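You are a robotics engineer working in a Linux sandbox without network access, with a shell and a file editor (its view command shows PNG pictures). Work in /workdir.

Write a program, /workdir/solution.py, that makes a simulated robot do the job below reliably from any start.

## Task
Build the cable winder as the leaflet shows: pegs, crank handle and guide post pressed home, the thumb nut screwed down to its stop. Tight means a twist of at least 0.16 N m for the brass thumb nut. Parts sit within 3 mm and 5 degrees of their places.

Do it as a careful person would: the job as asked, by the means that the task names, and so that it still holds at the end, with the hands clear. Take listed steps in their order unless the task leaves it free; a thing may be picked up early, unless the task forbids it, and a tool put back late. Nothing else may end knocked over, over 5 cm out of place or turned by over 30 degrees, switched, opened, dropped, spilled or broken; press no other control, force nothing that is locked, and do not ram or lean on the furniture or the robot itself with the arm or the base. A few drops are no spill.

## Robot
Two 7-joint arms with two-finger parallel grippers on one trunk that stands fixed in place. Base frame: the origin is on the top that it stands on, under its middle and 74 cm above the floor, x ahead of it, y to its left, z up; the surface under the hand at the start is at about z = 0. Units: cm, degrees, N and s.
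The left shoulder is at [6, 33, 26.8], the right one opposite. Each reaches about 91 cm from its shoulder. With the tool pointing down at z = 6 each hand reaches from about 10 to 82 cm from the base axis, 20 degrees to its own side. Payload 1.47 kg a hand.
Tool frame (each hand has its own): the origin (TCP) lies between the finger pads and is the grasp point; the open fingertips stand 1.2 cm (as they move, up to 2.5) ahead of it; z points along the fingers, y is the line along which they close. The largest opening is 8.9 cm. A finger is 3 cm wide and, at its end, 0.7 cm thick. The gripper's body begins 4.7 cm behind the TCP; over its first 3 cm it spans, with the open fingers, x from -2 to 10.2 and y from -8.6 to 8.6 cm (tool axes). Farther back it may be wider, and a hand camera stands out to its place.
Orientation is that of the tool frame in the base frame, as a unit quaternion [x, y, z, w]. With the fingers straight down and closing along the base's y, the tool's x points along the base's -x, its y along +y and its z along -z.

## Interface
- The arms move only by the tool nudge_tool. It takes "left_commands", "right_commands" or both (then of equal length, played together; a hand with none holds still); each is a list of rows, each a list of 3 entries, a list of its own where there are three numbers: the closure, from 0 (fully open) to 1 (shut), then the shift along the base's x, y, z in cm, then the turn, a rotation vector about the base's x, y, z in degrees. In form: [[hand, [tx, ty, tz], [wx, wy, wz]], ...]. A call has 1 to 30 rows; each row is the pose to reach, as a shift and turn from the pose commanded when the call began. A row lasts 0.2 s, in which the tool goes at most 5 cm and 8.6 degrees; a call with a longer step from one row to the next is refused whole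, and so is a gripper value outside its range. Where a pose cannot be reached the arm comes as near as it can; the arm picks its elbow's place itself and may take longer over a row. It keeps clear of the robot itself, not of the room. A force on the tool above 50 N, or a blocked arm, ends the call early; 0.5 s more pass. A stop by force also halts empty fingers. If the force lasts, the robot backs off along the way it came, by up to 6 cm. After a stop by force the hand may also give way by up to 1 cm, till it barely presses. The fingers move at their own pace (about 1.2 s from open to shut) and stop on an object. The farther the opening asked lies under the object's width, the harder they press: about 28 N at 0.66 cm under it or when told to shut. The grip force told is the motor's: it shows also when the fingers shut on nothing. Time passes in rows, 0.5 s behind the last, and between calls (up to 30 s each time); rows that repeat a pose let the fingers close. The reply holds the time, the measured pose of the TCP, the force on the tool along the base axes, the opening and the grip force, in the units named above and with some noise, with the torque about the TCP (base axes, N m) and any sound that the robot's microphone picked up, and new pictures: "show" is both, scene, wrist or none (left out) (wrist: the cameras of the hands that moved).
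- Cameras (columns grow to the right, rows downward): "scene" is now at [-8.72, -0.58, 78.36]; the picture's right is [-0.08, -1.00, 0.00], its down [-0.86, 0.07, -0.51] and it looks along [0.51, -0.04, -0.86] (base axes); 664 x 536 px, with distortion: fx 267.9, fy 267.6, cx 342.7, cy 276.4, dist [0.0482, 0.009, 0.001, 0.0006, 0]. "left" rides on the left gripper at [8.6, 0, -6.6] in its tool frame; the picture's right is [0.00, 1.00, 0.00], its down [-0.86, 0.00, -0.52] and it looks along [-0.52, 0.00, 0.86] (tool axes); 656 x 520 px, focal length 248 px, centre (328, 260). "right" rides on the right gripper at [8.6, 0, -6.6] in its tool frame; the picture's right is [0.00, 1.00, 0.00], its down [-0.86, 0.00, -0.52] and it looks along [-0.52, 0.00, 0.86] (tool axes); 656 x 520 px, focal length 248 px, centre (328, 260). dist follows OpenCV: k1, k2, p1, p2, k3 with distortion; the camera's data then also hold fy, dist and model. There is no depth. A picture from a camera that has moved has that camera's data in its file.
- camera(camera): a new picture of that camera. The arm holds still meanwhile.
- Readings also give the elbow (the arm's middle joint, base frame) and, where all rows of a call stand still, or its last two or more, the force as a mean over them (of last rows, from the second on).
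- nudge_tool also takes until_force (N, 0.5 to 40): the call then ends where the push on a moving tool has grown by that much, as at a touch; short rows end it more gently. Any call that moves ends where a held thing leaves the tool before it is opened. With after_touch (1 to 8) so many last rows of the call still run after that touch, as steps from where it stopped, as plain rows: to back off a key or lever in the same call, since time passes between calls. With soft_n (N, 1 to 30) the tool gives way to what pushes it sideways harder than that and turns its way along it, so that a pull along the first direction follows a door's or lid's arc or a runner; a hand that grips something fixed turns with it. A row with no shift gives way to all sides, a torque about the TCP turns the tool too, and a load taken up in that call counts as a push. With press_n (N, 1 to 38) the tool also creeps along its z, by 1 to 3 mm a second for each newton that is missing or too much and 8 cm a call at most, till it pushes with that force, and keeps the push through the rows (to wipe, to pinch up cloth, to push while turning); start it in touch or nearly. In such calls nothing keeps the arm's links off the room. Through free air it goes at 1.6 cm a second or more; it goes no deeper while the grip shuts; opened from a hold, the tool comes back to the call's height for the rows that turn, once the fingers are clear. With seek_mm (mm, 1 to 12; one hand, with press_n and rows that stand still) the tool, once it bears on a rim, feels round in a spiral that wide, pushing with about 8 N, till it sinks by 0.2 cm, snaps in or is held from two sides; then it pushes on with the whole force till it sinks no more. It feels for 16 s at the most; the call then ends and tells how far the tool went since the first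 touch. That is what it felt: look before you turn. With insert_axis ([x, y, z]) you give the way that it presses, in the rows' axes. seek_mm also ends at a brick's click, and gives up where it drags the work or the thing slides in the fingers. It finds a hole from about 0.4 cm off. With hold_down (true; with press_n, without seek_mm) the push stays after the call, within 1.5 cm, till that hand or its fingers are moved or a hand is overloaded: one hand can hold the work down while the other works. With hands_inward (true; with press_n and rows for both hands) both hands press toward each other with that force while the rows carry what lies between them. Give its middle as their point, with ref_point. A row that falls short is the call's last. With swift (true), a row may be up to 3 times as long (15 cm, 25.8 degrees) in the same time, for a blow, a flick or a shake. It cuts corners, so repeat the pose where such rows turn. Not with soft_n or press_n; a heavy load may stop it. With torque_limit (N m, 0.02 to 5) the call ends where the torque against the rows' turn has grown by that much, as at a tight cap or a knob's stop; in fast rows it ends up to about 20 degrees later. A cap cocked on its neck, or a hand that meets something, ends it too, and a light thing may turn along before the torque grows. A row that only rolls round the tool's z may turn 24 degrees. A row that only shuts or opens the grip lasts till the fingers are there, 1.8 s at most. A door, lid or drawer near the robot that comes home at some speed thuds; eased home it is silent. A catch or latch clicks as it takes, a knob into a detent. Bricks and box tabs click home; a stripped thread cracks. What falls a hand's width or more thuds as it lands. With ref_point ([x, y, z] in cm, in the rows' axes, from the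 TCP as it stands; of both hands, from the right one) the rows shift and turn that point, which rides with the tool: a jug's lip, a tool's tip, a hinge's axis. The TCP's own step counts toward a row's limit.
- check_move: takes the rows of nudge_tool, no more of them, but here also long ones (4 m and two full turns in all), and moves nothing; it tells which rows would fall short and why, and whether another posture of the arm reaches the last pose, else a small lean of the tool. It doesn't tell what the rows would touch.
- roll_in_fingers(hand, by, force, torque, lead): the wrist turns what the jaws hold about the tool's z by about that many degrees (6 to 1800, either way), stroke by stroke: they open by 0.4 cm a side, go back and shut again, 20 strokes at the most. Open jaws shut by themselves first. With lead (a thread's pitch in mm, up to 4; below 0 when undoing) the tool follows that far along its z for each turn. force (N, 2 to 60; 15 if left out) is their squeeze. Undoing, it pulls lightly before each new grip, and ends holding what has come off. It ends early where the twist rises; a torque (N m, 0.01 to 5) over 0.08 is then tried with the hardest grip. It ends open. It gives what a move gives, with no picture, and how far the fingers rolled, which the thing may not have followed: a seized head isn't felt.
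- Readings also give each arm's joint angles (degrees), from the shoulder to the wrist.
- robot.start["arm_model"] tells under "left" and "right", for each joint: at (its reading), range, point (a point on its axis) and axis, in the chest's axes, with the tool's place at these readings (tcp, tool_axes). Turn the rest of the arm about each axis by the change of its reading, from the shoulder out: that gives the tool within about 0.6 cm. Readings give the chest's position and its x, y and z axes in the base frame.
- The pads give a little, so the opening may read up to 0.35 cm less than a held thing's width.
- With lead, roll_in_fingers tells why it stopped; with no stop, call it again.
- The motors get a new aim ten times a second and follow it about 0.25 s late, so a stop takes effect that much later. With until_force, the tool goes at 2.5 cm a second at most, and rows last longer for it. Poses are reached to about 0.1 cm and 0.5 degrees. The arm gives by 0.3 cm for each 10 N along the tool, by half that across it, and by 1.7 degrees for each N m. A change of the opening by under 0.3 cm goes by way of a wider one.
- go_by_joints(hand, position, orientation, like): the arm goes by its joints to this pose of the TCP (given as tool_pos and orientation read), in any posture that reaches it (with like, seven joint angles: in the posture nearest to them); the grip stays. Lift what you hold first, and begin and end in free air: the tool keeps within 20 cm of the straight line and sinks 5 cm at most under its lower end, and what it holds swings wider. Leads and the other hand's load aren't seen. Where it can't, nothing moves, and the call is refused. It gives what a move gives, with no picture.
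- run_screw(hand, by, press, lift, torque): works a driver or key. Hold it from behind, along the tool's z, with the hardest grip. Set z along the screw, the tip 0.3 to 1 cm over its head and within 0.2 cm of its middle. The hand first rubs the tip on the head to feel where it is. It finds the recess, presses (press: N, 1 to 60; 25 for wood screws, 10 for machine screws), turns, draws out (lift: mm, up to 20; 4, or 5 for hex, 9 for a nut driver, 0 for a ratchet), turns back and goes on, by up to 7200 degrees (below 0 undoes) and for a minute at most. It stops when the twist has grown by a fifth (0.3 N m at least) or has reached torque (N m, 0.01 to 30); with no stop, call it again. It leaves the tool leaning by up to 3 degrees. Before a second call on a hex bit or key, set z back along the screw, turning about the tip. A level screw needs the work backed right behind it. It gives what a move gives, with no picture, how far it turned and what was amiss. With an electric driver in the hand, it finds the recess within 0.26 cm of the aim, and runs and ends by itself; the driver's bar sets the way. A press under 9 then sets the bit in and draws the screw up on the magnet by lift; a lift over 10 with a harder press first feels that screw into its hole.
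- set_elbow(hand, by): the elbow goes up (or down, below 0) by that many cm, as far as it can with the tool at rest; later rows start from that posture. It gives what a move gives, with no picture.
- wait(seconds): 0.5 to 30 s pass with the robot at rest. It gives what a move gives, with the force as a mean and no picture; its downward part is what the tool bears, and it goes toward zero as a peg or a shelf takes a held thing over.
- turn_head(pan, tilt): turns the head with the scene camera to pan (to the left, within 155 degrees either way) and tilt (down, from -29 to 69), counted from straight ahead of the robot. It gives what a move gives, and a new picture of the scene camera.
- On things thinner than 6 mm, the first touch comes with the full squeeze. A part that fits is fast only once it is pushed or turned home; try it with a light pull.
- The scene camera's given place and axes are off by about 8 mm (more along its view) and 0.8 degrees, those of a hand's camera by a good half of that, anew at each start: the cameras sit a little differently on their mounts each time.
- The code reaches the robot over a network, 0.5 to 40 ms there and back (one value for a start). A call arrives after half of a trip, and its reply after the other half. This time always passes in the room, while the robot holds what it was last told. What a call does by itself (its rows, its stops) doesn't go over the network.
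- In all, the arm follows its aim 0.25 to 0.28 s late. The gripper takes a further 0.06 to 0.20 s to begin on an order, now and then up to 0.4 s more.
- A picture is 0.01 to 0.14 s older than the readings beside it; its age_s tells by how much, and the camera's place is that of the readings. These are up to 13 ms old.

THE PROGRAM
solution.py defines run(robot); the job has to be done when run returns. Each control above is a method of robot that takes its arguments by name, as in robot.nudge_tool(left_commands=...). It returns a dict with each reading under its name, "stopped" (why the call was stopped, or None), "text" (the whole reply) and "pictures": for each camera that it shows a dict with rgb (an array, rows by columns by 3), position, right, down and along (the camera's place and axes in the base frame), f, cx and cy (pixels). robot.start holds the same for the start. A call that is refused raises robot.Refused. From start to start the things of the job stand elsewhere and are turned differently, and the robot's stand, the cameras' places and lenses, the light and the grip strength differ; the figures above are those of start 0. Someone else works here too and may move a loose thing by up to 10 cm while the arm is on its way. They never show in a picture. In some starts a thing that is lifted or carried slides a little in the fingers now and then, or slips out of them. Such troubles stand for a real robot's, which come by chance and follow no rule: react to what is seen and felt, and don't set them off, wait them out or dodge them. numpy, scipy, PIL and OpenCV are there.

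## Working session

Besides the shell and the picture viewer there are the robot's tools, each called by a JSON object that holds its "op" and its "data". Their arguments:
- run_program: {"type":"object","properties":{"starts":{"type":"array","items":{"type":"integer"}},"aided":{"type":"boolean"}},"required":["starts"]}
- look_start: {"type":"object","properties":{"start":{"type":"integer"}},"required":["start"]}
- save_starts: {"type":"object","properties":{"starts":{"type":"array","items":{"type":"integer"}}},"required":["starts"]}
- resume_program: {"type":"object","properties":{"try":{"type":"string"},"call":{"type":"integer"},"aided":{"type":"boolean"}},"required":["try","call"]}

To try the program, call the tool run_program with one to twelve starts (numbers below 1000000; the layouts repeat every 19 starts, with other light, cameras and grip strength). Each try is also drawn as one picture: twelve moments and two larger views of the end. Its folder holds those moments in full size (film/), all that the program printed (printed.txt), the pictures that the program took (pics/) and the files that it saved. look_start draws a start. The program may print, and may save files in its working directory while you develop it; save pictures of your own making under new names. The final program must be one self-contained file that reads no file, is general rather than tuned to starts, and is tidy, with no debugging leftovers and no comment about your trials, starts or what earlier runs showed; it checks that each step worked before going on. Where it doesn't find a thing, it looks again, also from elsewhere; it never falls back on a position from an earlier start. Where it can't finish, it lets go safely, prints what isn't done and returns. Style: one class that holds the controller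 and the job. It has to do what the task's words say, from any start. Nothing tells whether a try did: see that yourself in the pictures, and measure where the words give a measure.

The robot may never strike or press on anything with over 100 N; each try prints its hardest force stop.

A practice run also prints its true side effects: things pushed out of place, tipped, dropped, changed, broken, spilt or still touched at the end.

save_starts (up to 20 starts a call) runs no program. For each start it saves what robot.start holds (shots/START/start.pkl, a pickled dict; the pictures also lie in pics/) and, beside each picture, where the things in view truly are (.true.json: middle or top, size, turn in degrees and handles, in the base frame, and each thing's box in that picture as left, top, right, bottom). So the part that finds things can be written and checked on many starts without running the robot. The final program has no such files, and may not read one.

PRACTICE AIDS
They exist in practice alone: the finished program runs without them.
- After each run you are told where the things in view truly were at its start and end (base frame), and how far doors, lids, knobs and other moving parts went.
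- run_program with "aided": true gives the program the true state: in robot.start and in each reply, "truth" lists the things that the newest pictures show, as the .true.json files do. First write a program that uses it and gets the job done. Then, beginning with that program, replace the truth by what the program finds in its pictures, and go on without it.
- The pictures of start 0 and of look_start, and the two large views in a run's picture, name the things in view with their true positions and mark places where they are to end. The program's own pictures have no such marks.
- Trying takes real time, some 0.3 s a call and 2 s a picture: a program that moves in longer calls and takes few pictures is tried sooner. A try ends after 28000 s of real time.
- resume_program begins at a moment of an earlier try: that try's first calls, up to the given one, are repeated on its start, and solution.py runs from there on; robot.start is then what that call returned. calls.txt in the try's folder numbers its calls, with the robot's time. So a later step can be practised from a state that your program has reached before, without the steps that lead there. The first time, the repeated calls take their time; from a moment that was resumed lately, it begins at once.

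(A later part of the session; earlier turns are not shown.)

```bash
cd /workdir; cat > lst.py <<'E'
import json,pickle
for s in range(19):
    d=pickle.load(open(f'shots/{s}/start.pkl','rb'))
    print('---',s,d['left_tool_pos'],d['right_tool_pos'],d['head pan, tilt'],d['chest position'],d['pictures']['scene']['position'])
    T={}
    for c in ['scene','left','right']:
        for t in json.load(open(f'shots/{s}/pics/000_{c}.true.json'))['things']:
            T[(t['name'],tuple(t['centre']))]=t
    for k,t in T.items():
        print('  ',t['name'],t['centre'],t.get('size'),t.get('yaw'),t.get('tilt'))
E
python3 lst.py
```

```text
--- 0 [37.04, 12.67, 35.37] [38.66, -25.42, 31.43] [-4.6, 59.1] [-0.0, -0.01, 26.81] [-8.72 -0.58 78.36]
   winder foot [32.9, -4.5, 5.8] [15.6, 9.6, 11.6] -105.0 0
   orange bearing ring [21.5, 5.0, 0.6] [2.8, 2.7, 1.2] -130.0 0
   blue disc [18.6, 13.9, 1.6] [9.2, 9.2, 3.2] 94.0 0
   yellow disc [33.5, 13.2, 1.3] [9.2, 9.2, 2.5] -67.0 0
   winding peg [15.9, -20.3, 2.7] [1.4, 1.4, 5.3] 177.0 0
   winding peg [39.0, -16.5, 2.7] [1.4, 1.4, 5.3] 4.0 0
   winding peg [21.9, -21.5, 2.7] [1.4, 1.4, 5.3] -85.0 0
   winding peg [19.5, -30.3, 2.7] [1.4, 1.4, 5.3] 29.0 0
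   brass thumb nut [28.7, 25.9, 0.7] [3.0, 2.9, 1.4] 137.0 0
   red crank handle [39.2, -31.5, 2.7] [1.6, 1.6, 5.3] 130.0 0
   black guide post [14.7, -5.5, 3.6] [1.8, 1.8, 7.1] 97.0 0
   peg block [31.5, -24.5, 0.9] [13.6, 10.0, 1.8] -90.0 0
   cable winder leaflet [61.3, -5.7, 13.3] [42.0, 19.3, 26.5] -89.0 0
   black fuse cap [41.5, 28.5, 1.3] [2.4, 2.4, 2.6] 90.0 0
   ceramic fuse [42.8, 35.5, 2.0] [0.6, 0.6, 3.2] 90.0 0
   light switch rocker [73.5, -47.0, 45.3] None None None
--- 1 [38.72, 5.83, 33.51] [43.8, -28.9, 27.46] [-6.2, 62.8] [-0.0, -0.01, 26.78] [-9.22 -0.74 77.91]
   winder foot [22.6, -1.8, 5.8] [15.6, 9.6, 11.6] -97.0 0
   orange bearing ring [34.1, 7.3, 0.6] [2.8, 2.7, 1.2] 159.0 0
   blue disc [18.8, 15.5, 1.6] [9.2, 9.2, 3.2] 9.0 0
   yellow disc [42.1, 17.7, 1.3] [9.2, 9.2, 2.5] -140.0 0
   winding peg [14.3, -22.8, 2.7] [1.4, 1.4, 5.3] 157.0 0
   winding peg [43.1, -17.7, 2.7] [1.4, 1.4, 5.3] -173.0 0
   winding peg [28.8, -13.1, 2.7] [1.4, 1.4, 5.3] 119.0 0
   winding peg [24.2, -33.8, 2.7] [1.4, 1.4, 5.3] -85.0 0
   brass thumb nut [47.4, -11.5, 0.7] [3.0, 2.9, 1.4] -162.0 0
   red crank handle [45.2, -30.3, 2.7] [1.6, 1.6, 5.3] -128.0 0
   black guide post [42.1, -11.6, 3.6] [1.8, 1.8, 7.1] -120.0 0
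   peg block [31.5, -24.5, 0.9] [13.6, 10.0, 1.8] -90.0 0
   cable winder leaflet [62.4, -4.0, 13.3] [42.0, 19.3, 26.5] -90.0 0
   light switch rocker [73.5, -47.0, 45.3] None None None
   black fuse cap [41.5, 28.5, 1.3] [2.4, 2.4, 2.6] 90.0 0
   ceramic fuse [42.8, 35.5, 2.0] [0.6, 0.6, 3.2] 90.0 0
--- 2 [38.37, 7.85, 28.43] [38.41, -25.8, 33.77] [4.0, 60.4] [0.0, 0.01, 26.81] [-8.88  0.49 78.2 ]
   winder foot [12.8, -2.8, 5.8] [15.6, 9.6, 11.6] 93.0 0
   orange bearing ring [30.5, 1.6, 0.6] [2.8, 2.7, 1.2] 98.0 0
   blue disc [14.9, 18.6, 1.6] [9.2, 9.2, 3.2] 145.0 0
   yellow disc [35.4, 21.9, 1.3] [9.2, 9.2, 2.5] 103.0 0
   winding peg [44.5, -18.7, 2.7] [1.4, 1.4, 5.3] 133.0 0
   winding peg [26.4, 5.7, 2.7] [1.4, 1.4, 5.3] -148.0 0
   winding peg [25.7, 22.7, 2.7] [1.4, 1.4, 5.3] -40.0 0
   winding peg [39.9, 2.1, 2.7] [1.4, 1.4, 5.3] 31.0 0
   brass thumb nut [24.7, -34.4, 0.7] [3.0, 2.9, 1.4] -103.0 0
   red crank handle [34.7, -22.9, 2.7] [1.6, 1.6, 5.3] 141.0 0
   black guide post [37.2, -4.9, 3.6] [1.8, 1.8, 7.1] -104.0 0
   cable winder leaflet [56.1, 6.0, 13.3] [42.0, 19.3, 26.5] -91.0 0
   peg block [26.5, -19.5, 0.9] [13.6, 10.0, 1.8] -90.0 0
   black fuse cap [36.5, 33.5, 1.3] [2.4, 2.4, 2.6] 90.0 0
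   ceramic fuse [37.8, 40.5, 2.0] [0.6, 0.6, 3.2] 90.0 0
--- 3 [50.35, 0.98, 29.55] [35.51, -29.67, 34.03] [2.6, 65.6] [0.0, -0.0, 26.79] [-9.59  0.29 77.58]
   winder foot [23.4, 1.5, 5.8] [15.6, 9.6, 11.6] 176.0 0
   orange bearing ring [43.0, -0.2, 0.6] [2.8, 2.7, 1.2] 53.0 0
   blue disc [16.6, 17.3, 1.6] [9.2, 9.2, 3.2] 8.0 0
   yellow disc [35.9, 23.0, 1.3] [9.2, 9.2, 2.5] -115.0 0
   winding peg [9.8, -10.9, 2.7] [1.4, 1.4, 5.3] -130.0 0
   winding peg [34.3, -3.1, 2.7] [1.4, 1.4, 5.3] -18.0 0
   winding peg [15.2, -9.5, 2.7] [1.4, 1.4, 5.3] 14.0 0
   winding peg [28.5, 9.7, 2.7] [1.4, 1.4, 5.3] -58.0 0
   brass thumb nut [40.0, -26.1, 0.7] [3.0, 2.9, 1.4] 173.0 0
   red crank handle [44.3, -14.7, 2.7] [1.6, 1.6, 5.3] 132.0 0
   black guide post [29.7, -25.8, 0.9] [1.8, 1.8, 7.1] -7.0 86
   cable winder leaflet [57.4, 1.0, 13.3] [42.0, 19.3, 26.5] -90.0 0
   peg block [30.9, -14.9, 0.9] [13.6, 10.0, 1.8] -87.0 0
   light switch rocker [68.5, -42.0, 45.3] None None None
--- 4 [36.28, 14.73, 33.44] [33.38, -20.53, 35.37] [-7.5, 61.8] [-0.0, 0.0, 26.81] [-9.11 -0.91 78.02]
   winder foot [25.1, 1.1, 5.8] [15.6, 9.6, 11.6] -100.0 0
   orange bearing ring [46.2, 2.9, 0.6] [2.8, 2.7, 1.2] -130.0 0
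   blue disc [26.1, 23.3, 1.6] [9.2, 9.2, 3.2] 0.0 0
   yellow disc [43.4, 13.3, 1.3] [9.2, 9.2, 2.5] 123.0 0
   winding peg [36.8, -3.4, 2.7] [1.4, 1.4, 5.3] 94.0 0
   winding peg [23.2, -36.9, 2.7] [1.4, 1.4, 5.3] -179.0 0
   winding peg [43.4, -4.6, 2.7] [1.4, 1.4, 5.3] 159.0 0
   winding peg [13.1, -8.9, 2.7] [1.4, 1.4, 5.3] -87.0 0
   brass thumb nut [17.8, -12.9, 0.7] [3.0, 2.9, 1.4] 176.0 0
   red crank handle [13.2, -15.4, 2.7] [1.6, 1.6, 5.3] -4.0 0
   black guide post [45.8, -24.6, 3.6] [1.8, 1.8, 7.1] -134.0 0
   peg block [31.5, -19.5, 0.9] [13.6, 10.0, 1.8] -90.0 0
   black fuse cap [41.5, 33.5, 1.3] [2.4, 2.4, 2.6] 90.0 0
   cable winder leaflet [62.3, 0.7, 13.3] [42.0, 19.3, 26.5] -92.0 0
   ceramic fuse [42.8, 40.5, 2.0] [0.6, 0.6, 3.2] 90.0 0
   purple cell [43.9, 46.5, 3.5] [5.0, 1.4, 1.5] -90.0 4
--- 5 [38.85, -4.8, 32.84] [6.82, -73.04, 31.61] [-52.2, 61.3] [-0.0, 0.0, 26.82] [-11.69  -5.54  78.09]
   winder foot [20.9, -36.2, 5.8] [15.6, 9.6, 11.6] 180.0 0
   orange bearing ring [36.5, -41.6, 0.6] [2.8, 2.7, 1.2] -46.0 0
   blue disc [14.5, -17.8, 1.6] [9.2, 9.2, 3.2] -147.0 0
   yellow disc [33.0, -13.9, 1.3] [9.2, 9.2, 2.5] -179.0 0
   winding peg [35.0, -21.7, 2.7] [1.4, 1.4, 5.3] 160.0 0
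   winding peg [39.1, -36.2, 2.7] [1.4, 1.4, 5.3] -45.0 0
   winding peg [9.7, -59.8, 2.7] [1.4, 1.4, 5.3] -35.0 0
   winding peg [35.7, -29.9, 2.7] [1.4, 1.4, 5.3] 9.0 0
   brass thumb nut [45.7, -45.7, 0.7] [3.0, 2.9, 1.4] 129.0 0
   red crank handle [48.2, -33.3, 2.7] [1.6, 1.6, 5.3] 176.0 0
   black guide post [18.4, -44.8, 3.6] [1.8, 1.8, 7.1] -148.0 0
   black fuse cap [41.5, -1.5, 1.3] [2.4, 2.4, 2.6] 90.0 0
   ceramic fuse [42.8, 5.5, 2.0] [0.6, 0.6, 3.2] 90.0 0
   purple cell [43.9, 11.5, 3.5] [5.0, 1.4, 1.5] -90.0 4
   green blanking plug [39.8, 12.0, 2.4] [3.6, 3.6, 3.8] 90.0 0
   purple cell [47.7, 11.5, 3.5] [5.0, 1.4, 1.5] 90.0 4
--- 6 [36.09, 15.14, 33.52] [44.53, -12.57, 27.29] [-2.5, 61.4] [-0.0, 0.0, 26.81] [-8.99 -0.31 78.06]
   winder foot [25.6, 2.2, 5.8] [15.6, 9.6, 11.6] 130.0 0
   orange bearing ring [43.3, -1.4, 0.6] [2.8, 2.7, 1.2] -176.0 0
   blue disc [27.5, 24.3, 1.6] [9.2, 9.2, 3.2] 161.0 0
   yellow disc [41.8, 23.7, 1.3] [9.2, 9.2, 2.5] -98.0 0
   winding peg [39.3, -8.5, 2.7] [1.4, 1.4, 5.3] -41.0 0
   winding peg [43.8, -9.6, 2.7] [1.4, 1.4, 5.3] 138.0 0
   winding peg [37.3, -0.5, 2.7] [1.4, 1.4, 5.3] 111.0 0
   winding peg [41.6, -26.8, 2.7] [1.4, 1.4, 5.3] 161.0 0
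   brass thumb nut [41.0, 10.7, 0.7] [3.0, 2.9, 1.4] 171.0 0
   red crank handle [47.8, -15.0, 2.7] [1.6, 1.6, 5.3] -100.0 0
   black guide post [22.9, -10.8, 3.6] [1.8, 1.8, 7.1] 76.0 0
   cable winder leaflet [62.6, -1.0, 13.3] [42.0, 19.3, 26.5] -92.0 0
   peg block [31.5, -19.5, 0.9] [13.6, 10.0, 1.8] -90.0 0
   black fuse cap [41.5, 33.5, 1.3] [2.4, 2.4, 2.6] 90.0 0
   ceramic fuse [42.8, 40.5, 2.0] [0.6, 0.6, 3.2] 90.0 0
   purple cell [43.9, 46.5, 3.5] [5.0, 1.4, 1.5] -90.0 4
--- 7 [37.29, 11.95, 33.71] [34.14, -19.2, 34.35] [-3.7, 66.7] [-0.01, 0.01, 26.81] [-9.75 -0.4  77.46]
   winder foot [29.8, 2.1, 5.8] [15.6, 9.6, 11.6] -89.0 0
   orange bearing ring [38.8, 1.1, 0.6] [2.8, 2.7, 1.2] 131.0 0
   blue disc [18.8, 19.1, 1.6] [9.2, 9.2, 3.2] -73.0 0
   yellow disc [34.6, 20.0, 1.3] [9.2, 9.2, 2.5] -33.0 0
   winding peg [38.7, -13.1, 2.7] [1.4, 1.4, 5.3] 131.0 0
   winding peg [2.3, -11.3, 2.7] [1.4, 1.4, 5.3] 179.0 0
   winding peg [34.6, -25.8, 2.7] [1.4, 1.4, 5.3] -31.0 0
   winding peg [38.0, -5.5, 2.7] [1.4, 1.4, 5.3] -174.0 0
   brass thumb nut [43.7, -7.6, 0.7] [3.0, 2.9, 1.4] -72.0 0
   red crank handle [13.5, -2.1, 2.7] [1.6, 1.6, 5.3] 173.0 0
   black guide post [9.1, -9.9, 3.6] [1.8, 1.8, 7.1] 161.0 0
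   peg block [26.5, -19.5, 0.9] [13.6, 10.0, 1.8] -90.0 0
   cable winder leaflet [57.7, -9.6, 13.3] [42.0, 19.3, 26.5] -89.0 0
   black fuse cap [36.5, 33.5, 1.3] [2.4, 2.4, 2.6] 90.0 0
   ceramic fuse [37.8, 40.5, 2.0] [0.6, 0.6, 3.2] 90.0 0
--- 8 [37.61, 10.85, 39.21] [35.97, -15.47, 33.08] [-1.5, 61.8] [-0.01, -0.01, 26.79] [-9.04 -0.18 78.03]
   winder foot [24.4, 1.9, 5.8] [15.6, 9.6, 11.6] -83.0 0
   orange bearing ring [36.0, -11.0, 0.6] [2.8, 2.7, 1.2] -154.0 0
   blue disc [18.0, 20.5, 1.6] [9.2, 9.2, 3.2] 42.0 0
   yellow disc [35.0, 22.6, 1.3] [9.2, 9.2, 2.5] 137.0 0
   winding peg [38.9, 4.1, 2.7] [1.4, 1.4, 5.3] 89.0 0
   winding peg [41.3, -23.8, 2.7] [1.4, 1.4, 5.3] 86.0 0
   winding peg [9.3, 4.4, 2.7] [1.4, 1.4, 5.3] 159.0 0
   winding peg [43.1, -14.9, 2.7] [1.4, 1.4, 5.3] -85.0 0
   brass thumb nut [10.2, -10.6, 0.7] [3.0, 2.9, 1.4] 87.0 0
   red crank handle [14.5, -14.2, 2.7] [1.6, 1.6, 5.3] -118.0 0
   black guide post [20.8, -30.7, 3.6] [1.8, 1.8, 7.1] 140.0 0
   peg block [26.5, -19.5, 0.9] [13.6, 10.0, 1.8] -90.0 0
   cable winder leaflet [57.2, 0.7, 13.3] [42.0, 19.3, 26.5] -91.0 0
   black fuse cap [36.5, 33.5, 1.3] [2.4, 2.4, 2.6] 90.0 0
--- 9 [45.51, 8.49, 25.9] [41.83, -37.37, 30.38] [-2.9, 64.1] [0.0, -0.0, 26.8] [-9.36 -0.34 77.76]
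   winder foot [12.9, 2.7, 5.8] [15.6, 9.6, 11.6] -98.0 0
   orange bearing ring [35.5, -12.2, 0.6] [2.8, 2.7, 1.2] 76.0 0
   blue disc [41.9, 5.1, 1.6] [9.2, 9.2, 3.2] 29.0 0
   yellow disc [29.4, 18.2, 1.3] [9.2, 9.2, 2.5] 173.0 0
   winding peg [29.5, -12.7, 2.7] [1.4, 1.4, 5.3] 21.0 0
   winding peg [48.6, -13.5, 2.7] [1.4, 1.4, 5.3] -56.0 0
   winding peg [49.0, -19.2, 2.7] [1.4, 1.4, 5.3] -99.0 0
   winding peg [11.1, -16.7, 2.7] [1.4, 1.4, 5.3] 168.0 0
   brass thumb nut [46.4, -31.5, 0.7] [3.0, 2.9, 1.4] -82.0 0
   red crank handle [17.2, -13.8, 2.7] [1.6, 1.6, 5.3] -133.0 0
   black guide post [23.1, -12.2, 3.6] [1.8, 1.8, 7.1] -40.0 0
   cable winder leaflet [61.9, -8.9, 13.3] [42.0, 19.3, 26.5] -89.0 0
   black fuse cap [41.5, 28.5, 1.3] [2.4, 2.4, 2.6] 90.0 0
   peg block [31.5, -24.5, 0.9] [13.6, 10.0, 1.8] -90.0 0
   ceramic fuse [42.8, 35.5, 2.0] [0.6, 0.6, 3.2] 90.0 0
   purple cell [43.9, 41.5, 3.5] [5.0, 1.4, 1.5] -90.0 4
--- 10 [37.89, 9.92, 35.02] [40.83, -21.79, 26.92] [3.9, 65.6] [0.02, -0.02, 26.8] [-9.59  0.43 77.58]
   winder foot [16.9, -1.0, 5.8] [15.6, 9.6, 11.6] -146.0 0
   orange bearing ring [38.9, -5.2, 0.6] [2.8, 2.7, 1.2] -59.0 0
   blue disc [16.3, 22.3, 1.6] [9.2, 9.2, 3.2] 82.0 0
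   yellow disc [30.1, 14.8, 1.3] [9.2, 9.2, 2.5] 111.0 0
   winding peg [44.4, -18.2, 2.7] [1.4, 1.4, 5.3] 100.0 0
   winding peg [11.3, -14.1, 2.7] [1.4, 1.4, 5.3] -15.0 0
   winding peg [28.5, -5.4, 2.7] [1.4, 1.4, 5.3] -4.0 0
   winding peg [15.7, -19.0, 2.7] [1.4, 1.4, 5.3] 25.0 0
   brass thumb nut [29.8, 4.9, 0.7] [3.0, 2.9, 1.4] 49.0 0
   red crank handle [11.3, -20.6, 2.7] [1.6, 1.6, 5.3] -42.0 0
   black guide post [38.0, -15.1, 3.6] [1.8, 1.8, 7.1] -145.0 0
   peg block [26.5, -19.5, 0.9] [13.6, 10.0, 1.8] -90.0 0
   cable winder leaflet [55.3, 6.2, 13.3] [42.0, 19.3, 26.5] -93.0 0
   light switch rocker [68.5, -42.0, 45.3] None None None
   black fuse cap [36.5, 33.5, 1.3] [2.4, 2.4, 2.6] 90.0 0
--- 11 [35.31, 16.9, 33.88] [36.97, -12.87, 32.07] [-5.7, 65.6] [-0.0, 0.02, 26.82] [-9.6  -0.64 77.58]
   winder foot [18.9, 0.1, 5.8] [15.6, 9.6, 11.6] 12.0 0
   orange bearing ring [34.2, 8.6, 0.6] [2.8, 2.7, 1.2] -123.0 0
   blue disc [24.3, 14.1, 1.6] [9.2, 9.2, 3.2] -9.0 0
   yellow disc [38.1, 19.1, 1.3] [9.2, 9.2, 2.5] -100.0 0
   winding peg [40.7, 10.4, 2.7] [1.4, 1.4, 5.3] -95.0 0
   winding peg [31.7, -29.0, 2.7] [1.4, 1.4, 5.3] 108.0 0
   winding peg [18.0, -9.4, 2.7] [1.4, 1.4, 5.3] 44.0 0
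   winding peg [32.3, 0.3, 2.7] [1.4, 1.4, 5.3] -145.0 0
   brass thumb nut [43.1, 0.0, 0.7] [3.0, 2.9, 1.4] -179.0 0
   red crank handle [7.5, -15.5, 2.7] [1.6, 1.6, 5.3] -74.0 0
   black guide post [11.3, -20.2, 3.6] [1.8, 1.8, 7.1] 110.0 0
   peg block [26.5, -19.5, 0.9] [13.6, 10.0, 1.8] -90.0 0
   cable winder leaflet [57.0, 4.9, 13.3] [42.0, 19.3, 26.5] -90.0 0
   black fuse cap [36.5, 33.5, 1.3] [2.4, 2.4, 2.6] 90.0 0
   ceramic fuse [37.8, 40.5, 2.0] [0.6, 0.6, 3.2] 90.0 0
   purple cell [38.9, 46.5, 3.5] [5.0, 1.4, 1.5] -90.0 4
--- 12 [36.63, 13.81, 32.7] [44.48, -24.01, 27.29] [-12.7, 63.6] [-0.0, 0.01, 26.79] [-9.45 -1.47 77.82]
   winder foot [28.3, -3.0, 5.8] [15.6, 9.6, 11.6] -74.0 0
   orange bearing ring [45.2, -20.9, 0.6] [2.8, 2.7, 1.2] -149.0 0
   blue disc [21.6, 16.4, 1.6] [9.2, 9.2, 3.2] -61.0 0
   yellow disc [46.0, 19.7, 1.3] [9.2, 9.2, 2.5] 95.0 0
   winding peg [32.5, 8.5, 2.7] [1.4, 1.4, 5.3] 127.0 0
   winding peg [17.7, -27.8, 2.7] [1.4, 1.4, 5.3] -43.0 0
   winding peg [43.7, 9.6, 2.7] [1.4, 1.4, 5.3] -48.0 0
   winding peg [40.2, -2.7, 2.7] [1.4, 1.4, 5.3] -122.0 0
   brass thumb nut [46.1, -8.2, 0.7] [3.0, 2.9, 1.4] -100.0 0
   red crank handle [26.7, -36.0, 2.7] [1.6, 1.6, 5.3] -102.0 0
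   black guide post [40.7, -32.0, 3.6] [1.8, 1.8, 7.1] -42.0 0
   cable winder leaflet [61.0, -9.3, 13.3] [42.0, 19.3, 26.5] -91.0 0
   peg block [31.5, -24.5, 0.9] [13.6, 10.0, 1.8] -90.0 0
   black fuse cap [41.5, 28.5, 1.3] [2.4, 2.4, 2.6] 90.0 0
   ceramic fuse [42.8, 35.5, 2.0] [0.6, 0.6, 3.2] 90.0 0
   purple cell [43.9, 41.5, 3.5] [5.0, 1.4, 1.5] -90.0 4
--- 13 [34.18, 19.1, 37.18] [42.36, -18.68, 30.32] [-2.4, 59.8] [0.02, -0.0, 26.79] [-8.78 -0.3  78.27]
   winder foot [25.1, -1.7, 5.8] [15.6, 9.6, 11.6] -85.0 0
   orange bearing ring [10.6, 2.5, 0.6] [2.8, 2.7, 1.2] 106.0 0
   blue disc [17.2, 21.0, 1.6] [9.2, 9.2, 3.2] 112.0 0
   yellow disc [36.1, 24.4, 1.3] [9.2, 9.2, 2.5] -107.0 0
   winding peg [14.7, -11.1, 2.7] [1.4, 1.4, 5.3] 174.0 0
   winding peg [26.5, -31.5, 2.7] [1.4, 1.4, 5.3] 42.0 0
   winding peg [39.0, -16.6, 2.7] [1.4, 1.4, 5.3] -52.0 0
   brass thumb nut [27.0, 15.7, 0.7] [3.0, 2.9, 1.4] 78.0 0
   red crank handle [11.8, 8.8, 2.7] [1.6, 1.6, 5.3] 32.0 0
   black guide post [9.9, -15.2, 3.6] [1.8, 1.8, 7.1] 100.0 0
   peg block [26.5, -19.5, 0.9] [13.6, 10.0, 1.8] -90.0 0
   cable winder leaflet [58.2, 6.3, 13.3] [42.0, 19.3, 26.5] -90.0 0
   black fuse cap [36.5, 33.5, 1.3] [2.4, 2.4, 2.6] 90.0 0
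   purple cell [38.9, 46.5, 3.5] [5.0, 1.4, 1.5] -90.0 4
   purple cell [42.7, 46.5, 3.5] [5.0, 1.4, 1.5] 90.0 4
   green blanking plug [34.8, 47.0, 2.4] [3.6, 3.6, 3.8] 90.0 0
--- 14 [39.02, 3.51, 30.99] [33.68, -31.73, 39.89] [-6.9, 63.8] [0.02, -0.0, 26.79] [-9.37 -0.8  77.79]
   winder foot [28.7, -5.0, 5.8] [15.6, 9.6, 11.6] -87.0 0
   orange bearing ring [42.8, 4.7, 0.6] [2.8, 2.7, 1.2] 150.0 0
   blue disc [30.4, 16.2, 1.6] [9.2, 9.2, 3.2] -64.0 0
   yellow disc [44.5, 16.7, 1.3] [9.2, 9.2, 2.5] -114.0 0
   winding peg [19.5, -11.9, 2.7] [1.4, 1.4, 5.3] 143.0 0
   winding peg [22.6, -18.5, 2.7] [1.4, 1.4, 5.3] -18.0 0
   winding peg [16.4, -27.0, 2.7] [1.4, 1.4, 5.3] -59.0 0
   winding peg [11.4, -15.8, 2.7] [1.4, 1.4, 5.3] -50.0 0
   brass thumb nut [40.6, -7.4, 0.7] [3.0, 2.9, 1.4] 14.0 0
   red crank handle [41.2, -21.4, 2.7] [1.6, 1.6, 5.3] -143.0 0
   black guide post [41.6, -15.5, 3.6] [1.8, 1.8, 7.1] 165.0 0
   cable winder leaflet [62.4, -4.0, 13.3] [42.0, 19.3, 26.5] -90.0 0
   black fuse cap [41.5, 28.5, 1.3] [2.4, 2.4, 2.6] 90.0 0
   peg block [31.5, -24.5, 0.9] [13.6, 10.0, 1.8] -90.0 0
   light switch rocker [73.5, -47.0, 45.3] None None None
   ceramic fuse [42.8, 35.5, 2.0] [0.6, 0.6, 3.2] 90.0 0
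--- 15 [37.04, 12.68, 37.1] [36.46, -14.29, 38.03] [3.3, 67.4] [-0.01, 0.0, 26.78] [-9.83  0.36 77.39]
   winder foot [26.3, 2.1, 5.8] [15.6, 9.6, 11.6] -89.0 0
   orange bearing ring [15.6, -2.9, 0.6] [2.8, 2.7, 1.2] 60.0 0
   blue disc [9.8, 19.9, 1.6] [9.2, 9.2, 3.2] 58.0 0
   yellow disc [29.6, 20.5, 1.3] [9.2, 9.2, 2.5] 115.0 0
   winding peg [34.2, -6.9, 2.7] [1.4, 1.4, 5.3] 165.0 0
   winding peg [27.7, -29.8, 0.7] [1.4, 1.4, 5.3] -179.0 90
   winding peg [8.6, -18.7, 2.7] [1.4, 1.4, 5.3] -176.0 0
   winding peg [14.1, -15.4, 2.7] [1.4, 1.4, 5.3] -161.0 0
   brass thumb nut [35.8, -1.6, 0.7] [3.0, 2.9, 1.4] 71.0 0
   red crank handle [40.1, -18.8, 2.7] [1.6, 1.6, 5.3] 42.0 0
   black guide post [7.9, -5.0, 3.6] [1.8, 1.8, 7.1] -58.0 0
   cable winder leaflet [56.7, 2.7, 13.3] [42.0, 19.3, 26.5] -90.0 0
   peg block [26.5, -19.5, 0.9] [13.6, 10.0, 1.8] -90.0 0
   black fuse cap [36.5, 33.5, 1.3] [2.4, 2.4, 2.6] 90.0 0
   ceramic fuse [37.8, 40.5, 2.0] [0.6, 0.6, 3.2] 90.0 0
--- 16 [43.79, 14.94, 25.78] [40.09, -23.13, 32.69] [-3.8, 65.0] [-0.0, 0.01, 26.82] [-9.44 -0.44 77.52]
   winder foot [16.9, 3.4, 5.8] [15.6, 9.6, 11.6] 152.0 0
   orange bearing ring [30.1, 1.6, 0.6] [2.8, 2.7, 1.2] 88.0 0
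   blue disc [23.4, 23.4, 1.6] [9.2, 9.2, 3.2] 171.0 0
   yellow disc [38.0, 14.8, 1.3] [9.2, 9.2, 2.5] -89.0 0
   winding peg [8.5, -19.3, 2.7] [1.4, 1.4, 5.3] -56.0 0
   winding peg [38.1, -2.2, 2.7] [1.4, 1.4, 5.3] -8.0 0
   winding peg [42.6, -28.6, 2.7] [1.4, 1.4, 5.3] 89.0 0
   winding peg [13.5, -27.2, 2.7] [1.4, 1.4, 5.3] 49.0 0
   brass thumb nut [33.2, -6.5, 0.7] [3.0, 2.9, 1.4] -126.0 0
   red crank handle [37.5, -23.3, 2.7] [1.6, 1.6, 5.3] -179.0 0
   black guide post [34.4, -0.2, 3.6] [1.8, 1.8, 7.1] -3.0 0
   cable winder leaflet [55.3, -4.0, 13.3] [42.0, 19.3, 26.5] -92.0 0
   black fuse cap [36.5, 33.5, 1.3] [2.4, 2.4, 2.6] 90.0 0
   peg block [26.5, -19.5, 0.9] [13.6, 10.0, 1.8] -90.0 0
   ceramic fuse [37.8, 40.5, 2.0] [0.6, 0.6, 3.2] 90.0 0
   purple cell [42.7, 46.5, 3.5] [5.0, 1.4, 1.5] 90.0 4
--- 17 [37.86, 9.94, 34.44] [48.58, -39.0, 27.22] [1.4, 64.9] [-0.02, 0.0, 26.8] [-9.47  0.16 77.67]
   winder foot [30.2, -0.7, 5.8] [15.6, 9.6, 11.6] -162.0 0
   orange bearing ring [31.5, 14.5, 0.6] [2.8, 2.7, 1.2] 67.0 0
   blue disc [12.5, 17.1, 1.6] [9.2, 9.2, 3.2] 75.0 0
   yellow disc [35.9, 23.9, 1.3] [9.2, 9.2, 2.5] -85.0 0
   winding peg [39.9, -12.0, 2.7] [1.4, 1.4, 5.3] 16.0 0
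   winding peg [26.6, -30.0, 2.7] [1.4, 1.4, 5.3] 139.0 0
   winding peg [49.8, -23.8, 2.7] [1.4, 1.4, 5.3] 106.0 0
   winding peg [33.1, -9.9, 0.7] [1.4, 1.4, 5.3] 1.0 90
   brass thumb nut [44.4, -3.9, 0.7] [3.0, 2.9, 1.4] -95.0 0
   red crank handle [16.5, -18.1, 2.7] [1.6, 1.6, 5.3] -90.0 0
   black guide post [15.4, -21.8, 3.6] [1.8, 1.8, 7.1] -178.0 0
   light switch rocker [73.5, -42.0, 45.3] None None None
   cable winder leaflet [61.3, 6.1, 13.3] [42.0, 19.3, 26.5] -95.0 0
   peg block [31.5, -19.5, 0.9] [13.6, 10.0, 1.8] -90.0 0
   black fuse cap [41.5, 33.5, 1.3] [2.4, 2.4, 2.6] 90.0 0
   ceramic fuse [42.8, 40.5, 2.0] [0.6, 0.6, 3.2] 90.0 0
--- 18 [38.86, 4.71, 28.99] [36.1, -28.97, 33.33] [-2.5, 61.3] [-0.01, -0.01, 26.79] [-8.98 -0.32 78.09]
   winder foot [30.6, -4.4, 5.8] [15.6, 9.6, 11.6] -2.0 0
   orange bearing ring [43.5, -10.4, 0.6] [2.8, 2.7, 1.2] 83.0 0
   blue disc [24.8, 11.0, 1.6] [9.2, 9.2, 3.2] 161.0 0
   yellow disc [38.0, 12.3, 1.3] [9.2, 9.2, 2.5] -19.0 0
   winding peg [46.9, -5.3, 2.7] [1.4, 1.4, 5.3] -84.0 0
   winding peg [27.9, -12.7, 2.7] [1.4, 1.4, 5.3] -55.0 0
   winding peg [18.2, -19.2, 2.7] [1.4, 1.4, 5.3] 177.0 0
   winding peg [46.1, -31.2, 2.7] [1.4, 1.4, 5.3] 125.0 0
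   brass thumb nut [37.4, -14.0, 0.7] [3.0, 2.9, 1.4] 65.0 0
   red crank handle [28.9, -24.4, 3.5] [1.6, 1.6, 5.3] 105.0 0
   black guide post [31.6, -12.6, 3.6] [1.8, 1.8, 7.1] 14.0 0
   cable winder leaflet [62.2, -2.2, 13.3] [42.0, 19.3, 26.5] -88.0 0
   peg block [31.5, -24.5, 0.9] [13.6, 10.0, 1.8] -90.0 0
   black fuse cap [41.5, 28.5, 1.3] [2.4, 2.4, 2.6] 90.0 0
   ceramic fuse [42.8, 35.5, 2.0] [0.6, 0.6, 3.2] 90.0 0
   light switch rocker [73.5, -47.0, 45.3] None None None
```

```bash
cd /workdir; mkdir -p v; python3 -c "
from PIL import Image
for k in range(4):
    ims=[Image.open(f'shots/{s}/pics/000_scene.png').crop((120,100,560,440)).resize((660,510),Image.LANCZOS) for s in range(k*6,min(19,k*6+6))]
    W=Image.new('RGB',(660*3,510*2))
    for i,im in enumerate(ims): W.paste(im,(660*(i%3),510*(i//3)))
    W.save(f'v/sc{k}.png')
"
```

```text
(no output)
```

View /workdir/v/sc0.png

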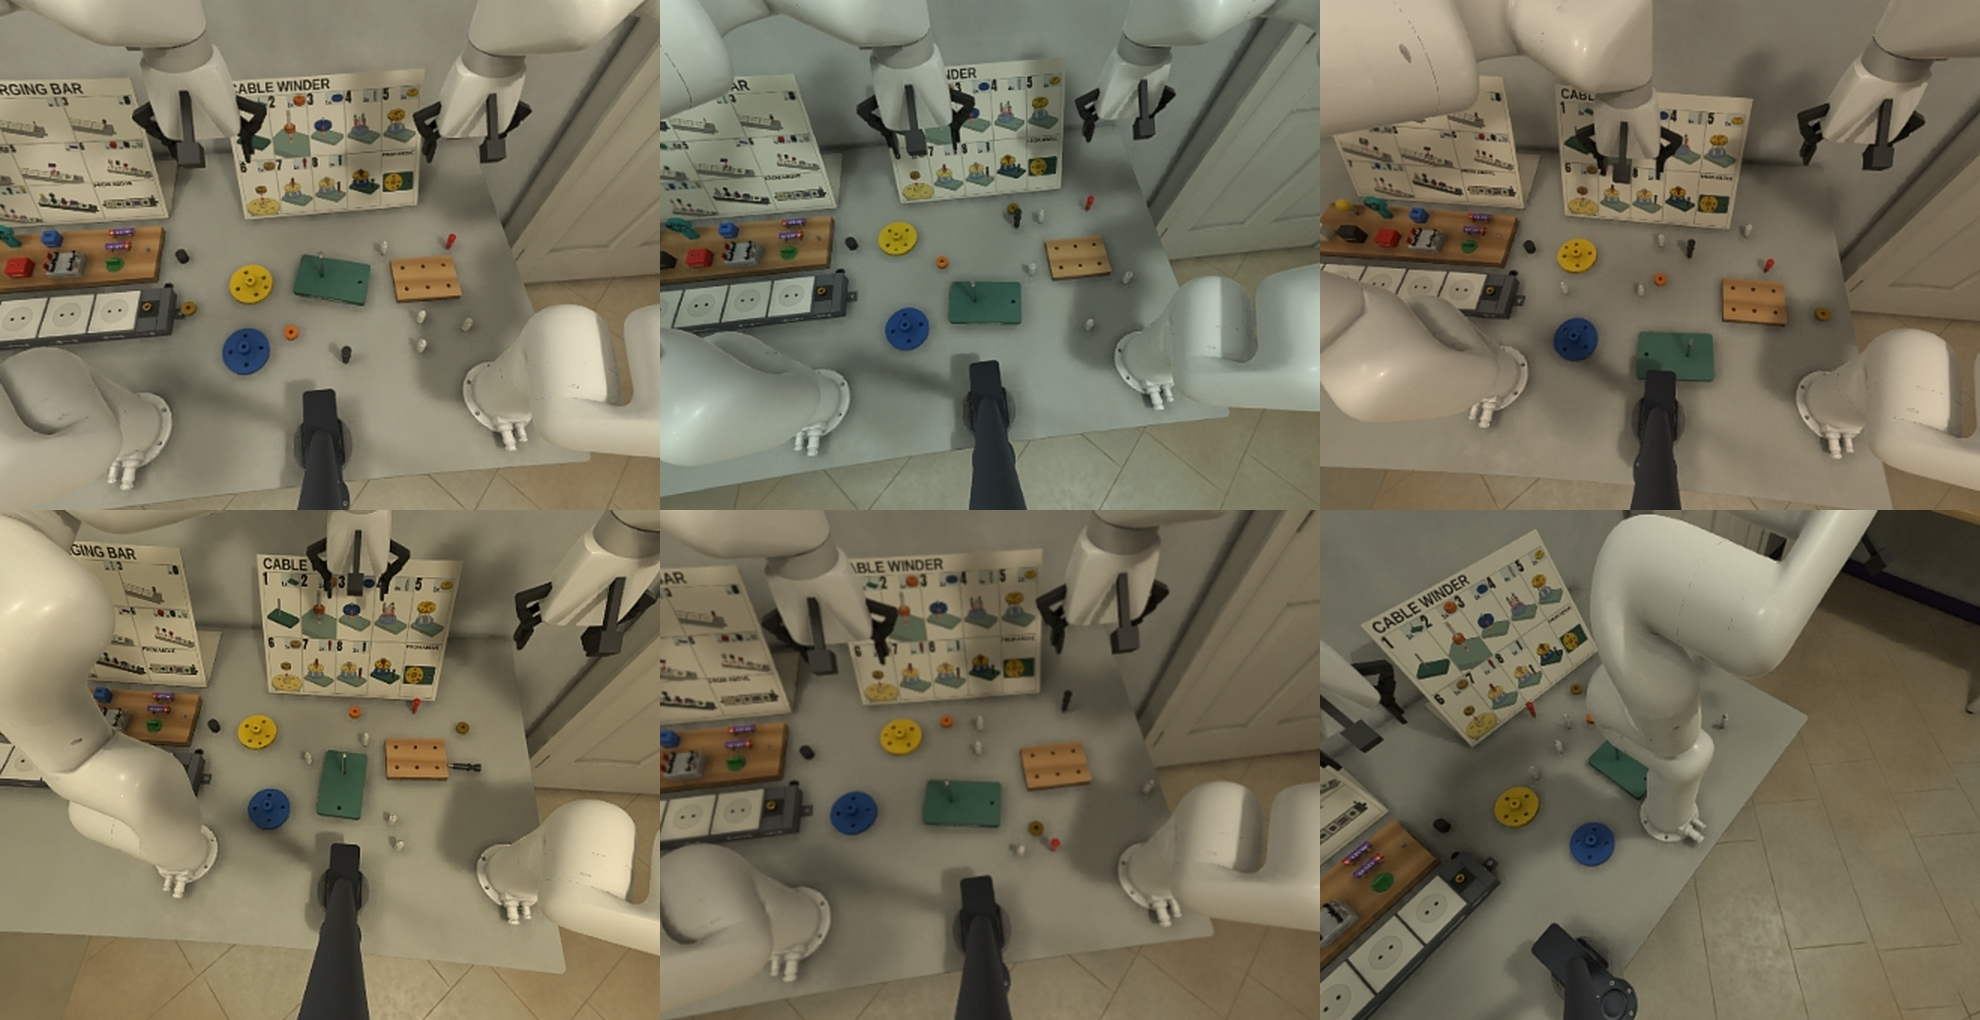

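View /workdir/v/sc1.png

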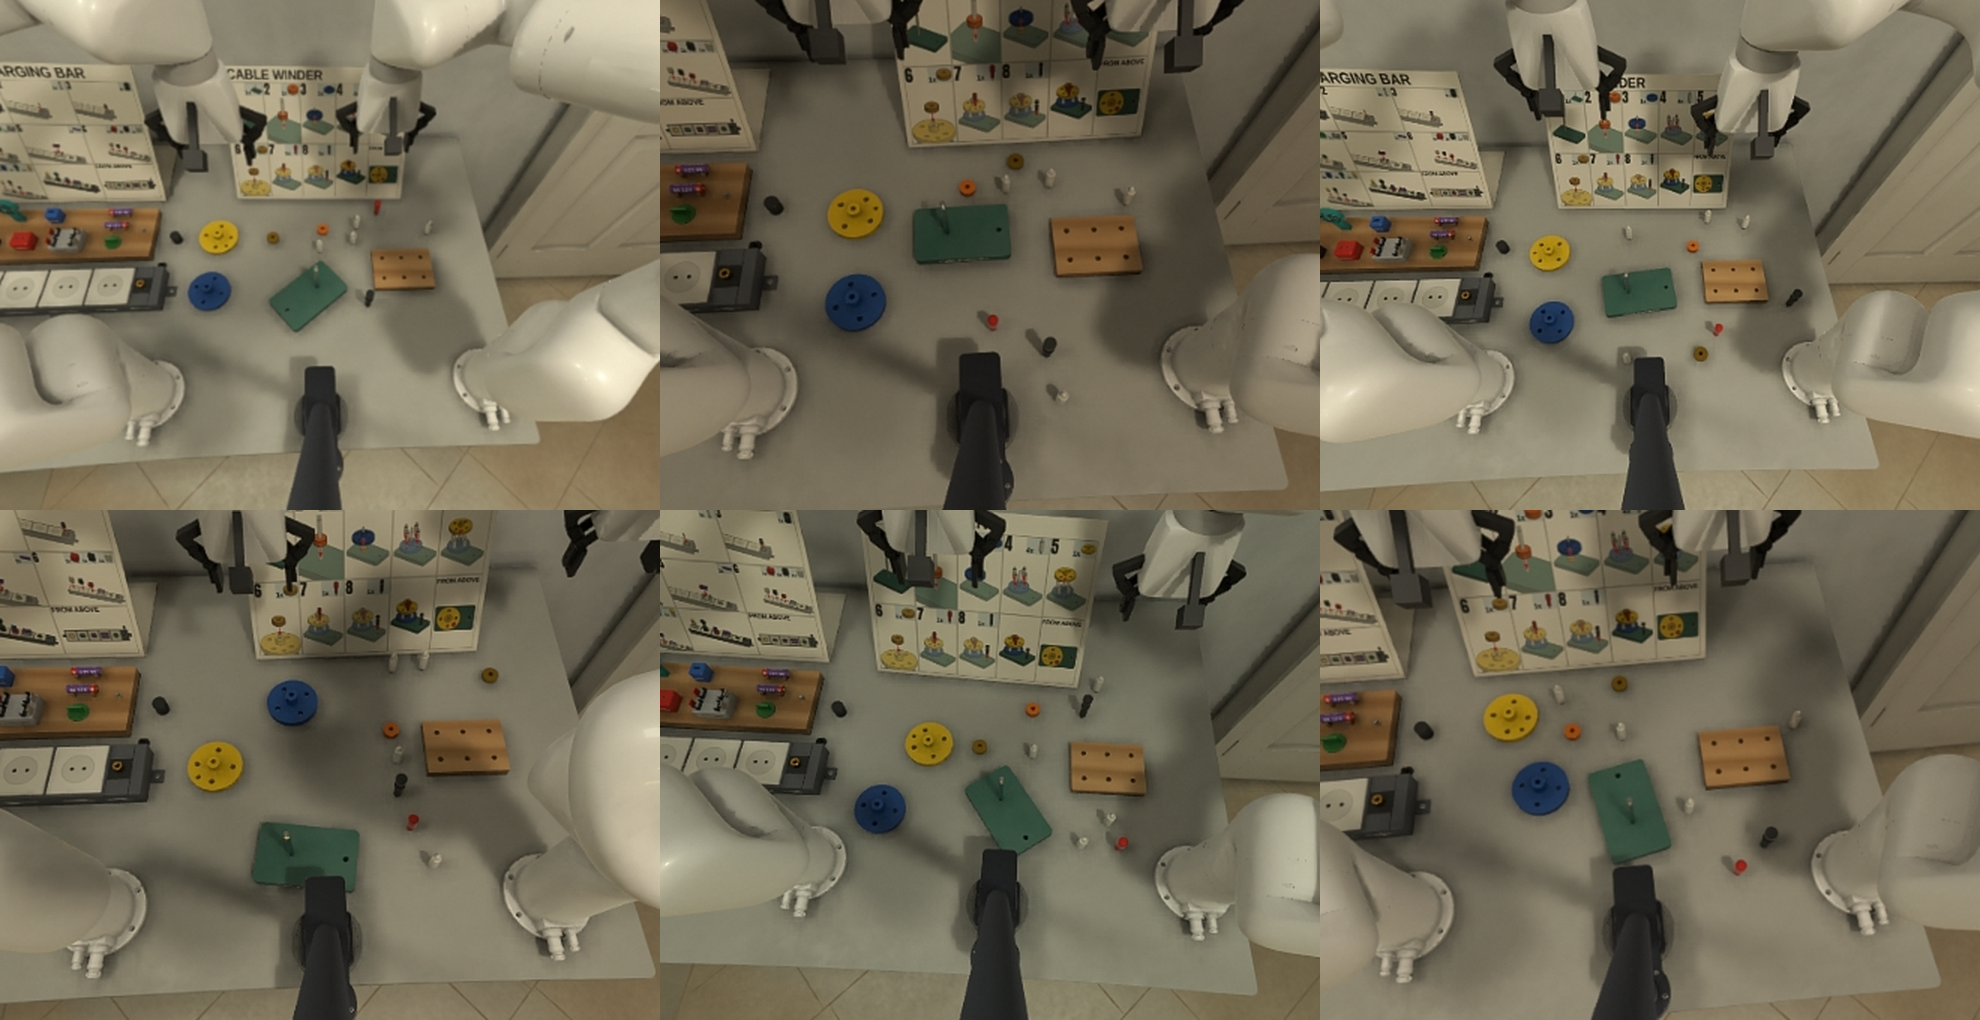

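View /workdir/v/sc2.png

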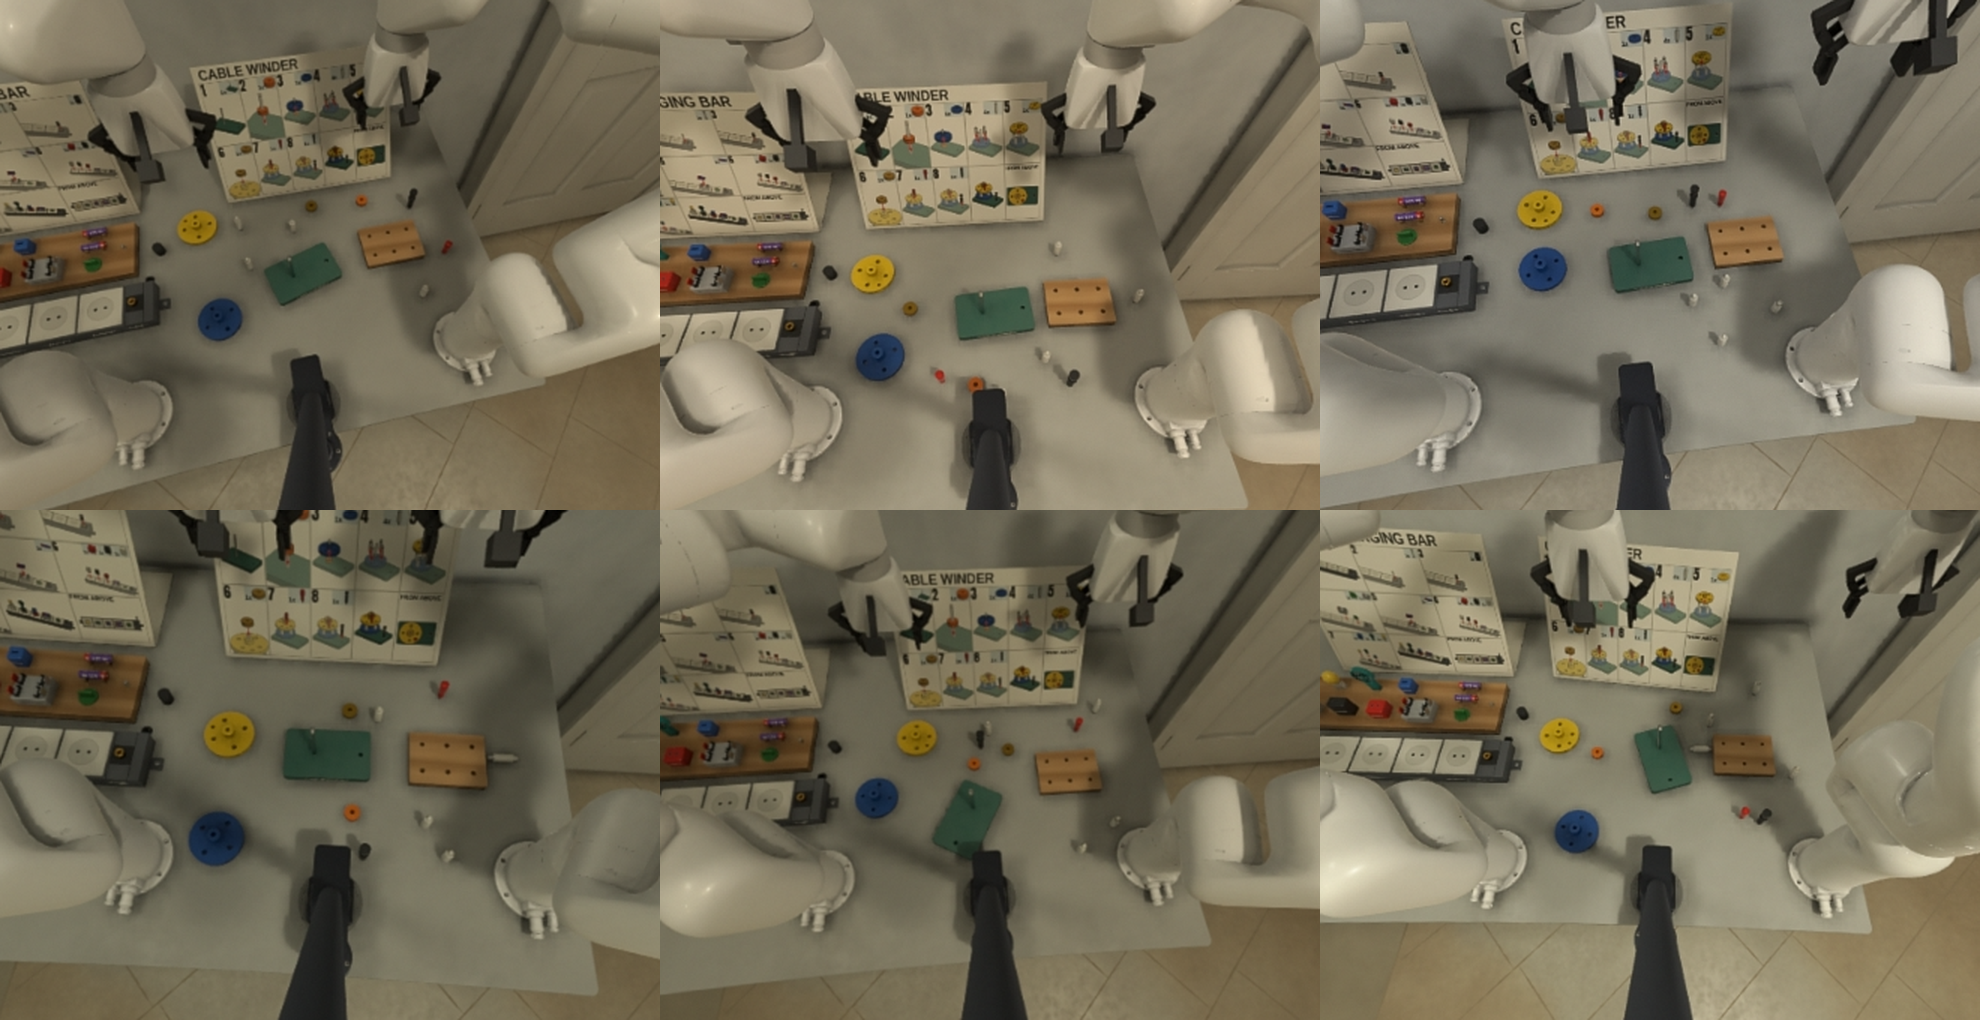

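```bash
cd /workdir; cat > solution.py <<'E'
import numpy as np, os, sys
from scipy.spatial.transform import Rotation as Rot
DOWN=Rot.from_quat([0,1,0,0])
class B:
    def __init__(s,robot):
        s.r=robot; s.last=robot.start; s.g={'left':0,'right':0}
    def pose(s,h):
        return np.array(s.last[h+'_tool_pos']),Rot.from_quat(s.last[h+'_orientation'])
    def go(s,h,p,R=None,g=None,show=None,step=4,**k):
        p0,R0=s.pose(h)
        R=R0 if R is None else R
        if g is not None: s.g[h]=g
        d=np.array(p)-p0; w=np.degrees((R*R0.inv()).as_rotvec())
        n=int(max(1,np.ceil(np.linalg.norm(d)/step),np.ceil(np.linalg.norm(w)/8)))
        rows=[[s.g[h],(d*i/n).tolist(),(w*i/n).tolist()] for i in range(1,n+1)]
        if show: k['show']=show
        s.last=s.r.nudge_tool(**{h+'_commands':rows},**k)
        print(h,np.round(p,1),s.last[h+'_tool_pos'],s.last['stopped'],s.last[h+'_joint angles'])
        return s.last
def run(robot):
    print(os.getcwd(),os.listdir('.'),sys.version)
    b=B(robot)
    b.go('left',[30,30,35],DOWN)
    R=Rot.from_euler('y',-45,degrees=True)*DOWN
    for y in (-19,-10,-1,8):
        for x,z in ((47,22),(42,15)):
            b.go('right',[x,y,z],R,show='wrist')
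    print(b.last['text'])
    b.go('right',[35,-10,25],DOWN)
    b.go('right',[38,-8,14],DOWN,show='wrist')
    b.go('right',[38,-8,25],DOWN)
    b.go('right',[22,-21,25],DOWN)
    b.go('right',[22,-21,10],DOWN,show='wrist')
    b.go('right',[22,-21,25],DOWN)
    b.go('right',[35,-25,25],DOWN)
    b.go('left',[37,13,25],DOWN)
    b.go('left',[37,13,8],DOWN,show='wrist')
    b.go('left',[22,13,9],DOWN,show='wrist')
    b.go('left',[22,13,25],DOWN,show='both')
    print(b.last['text'])
E
```

```text
(no output)
```

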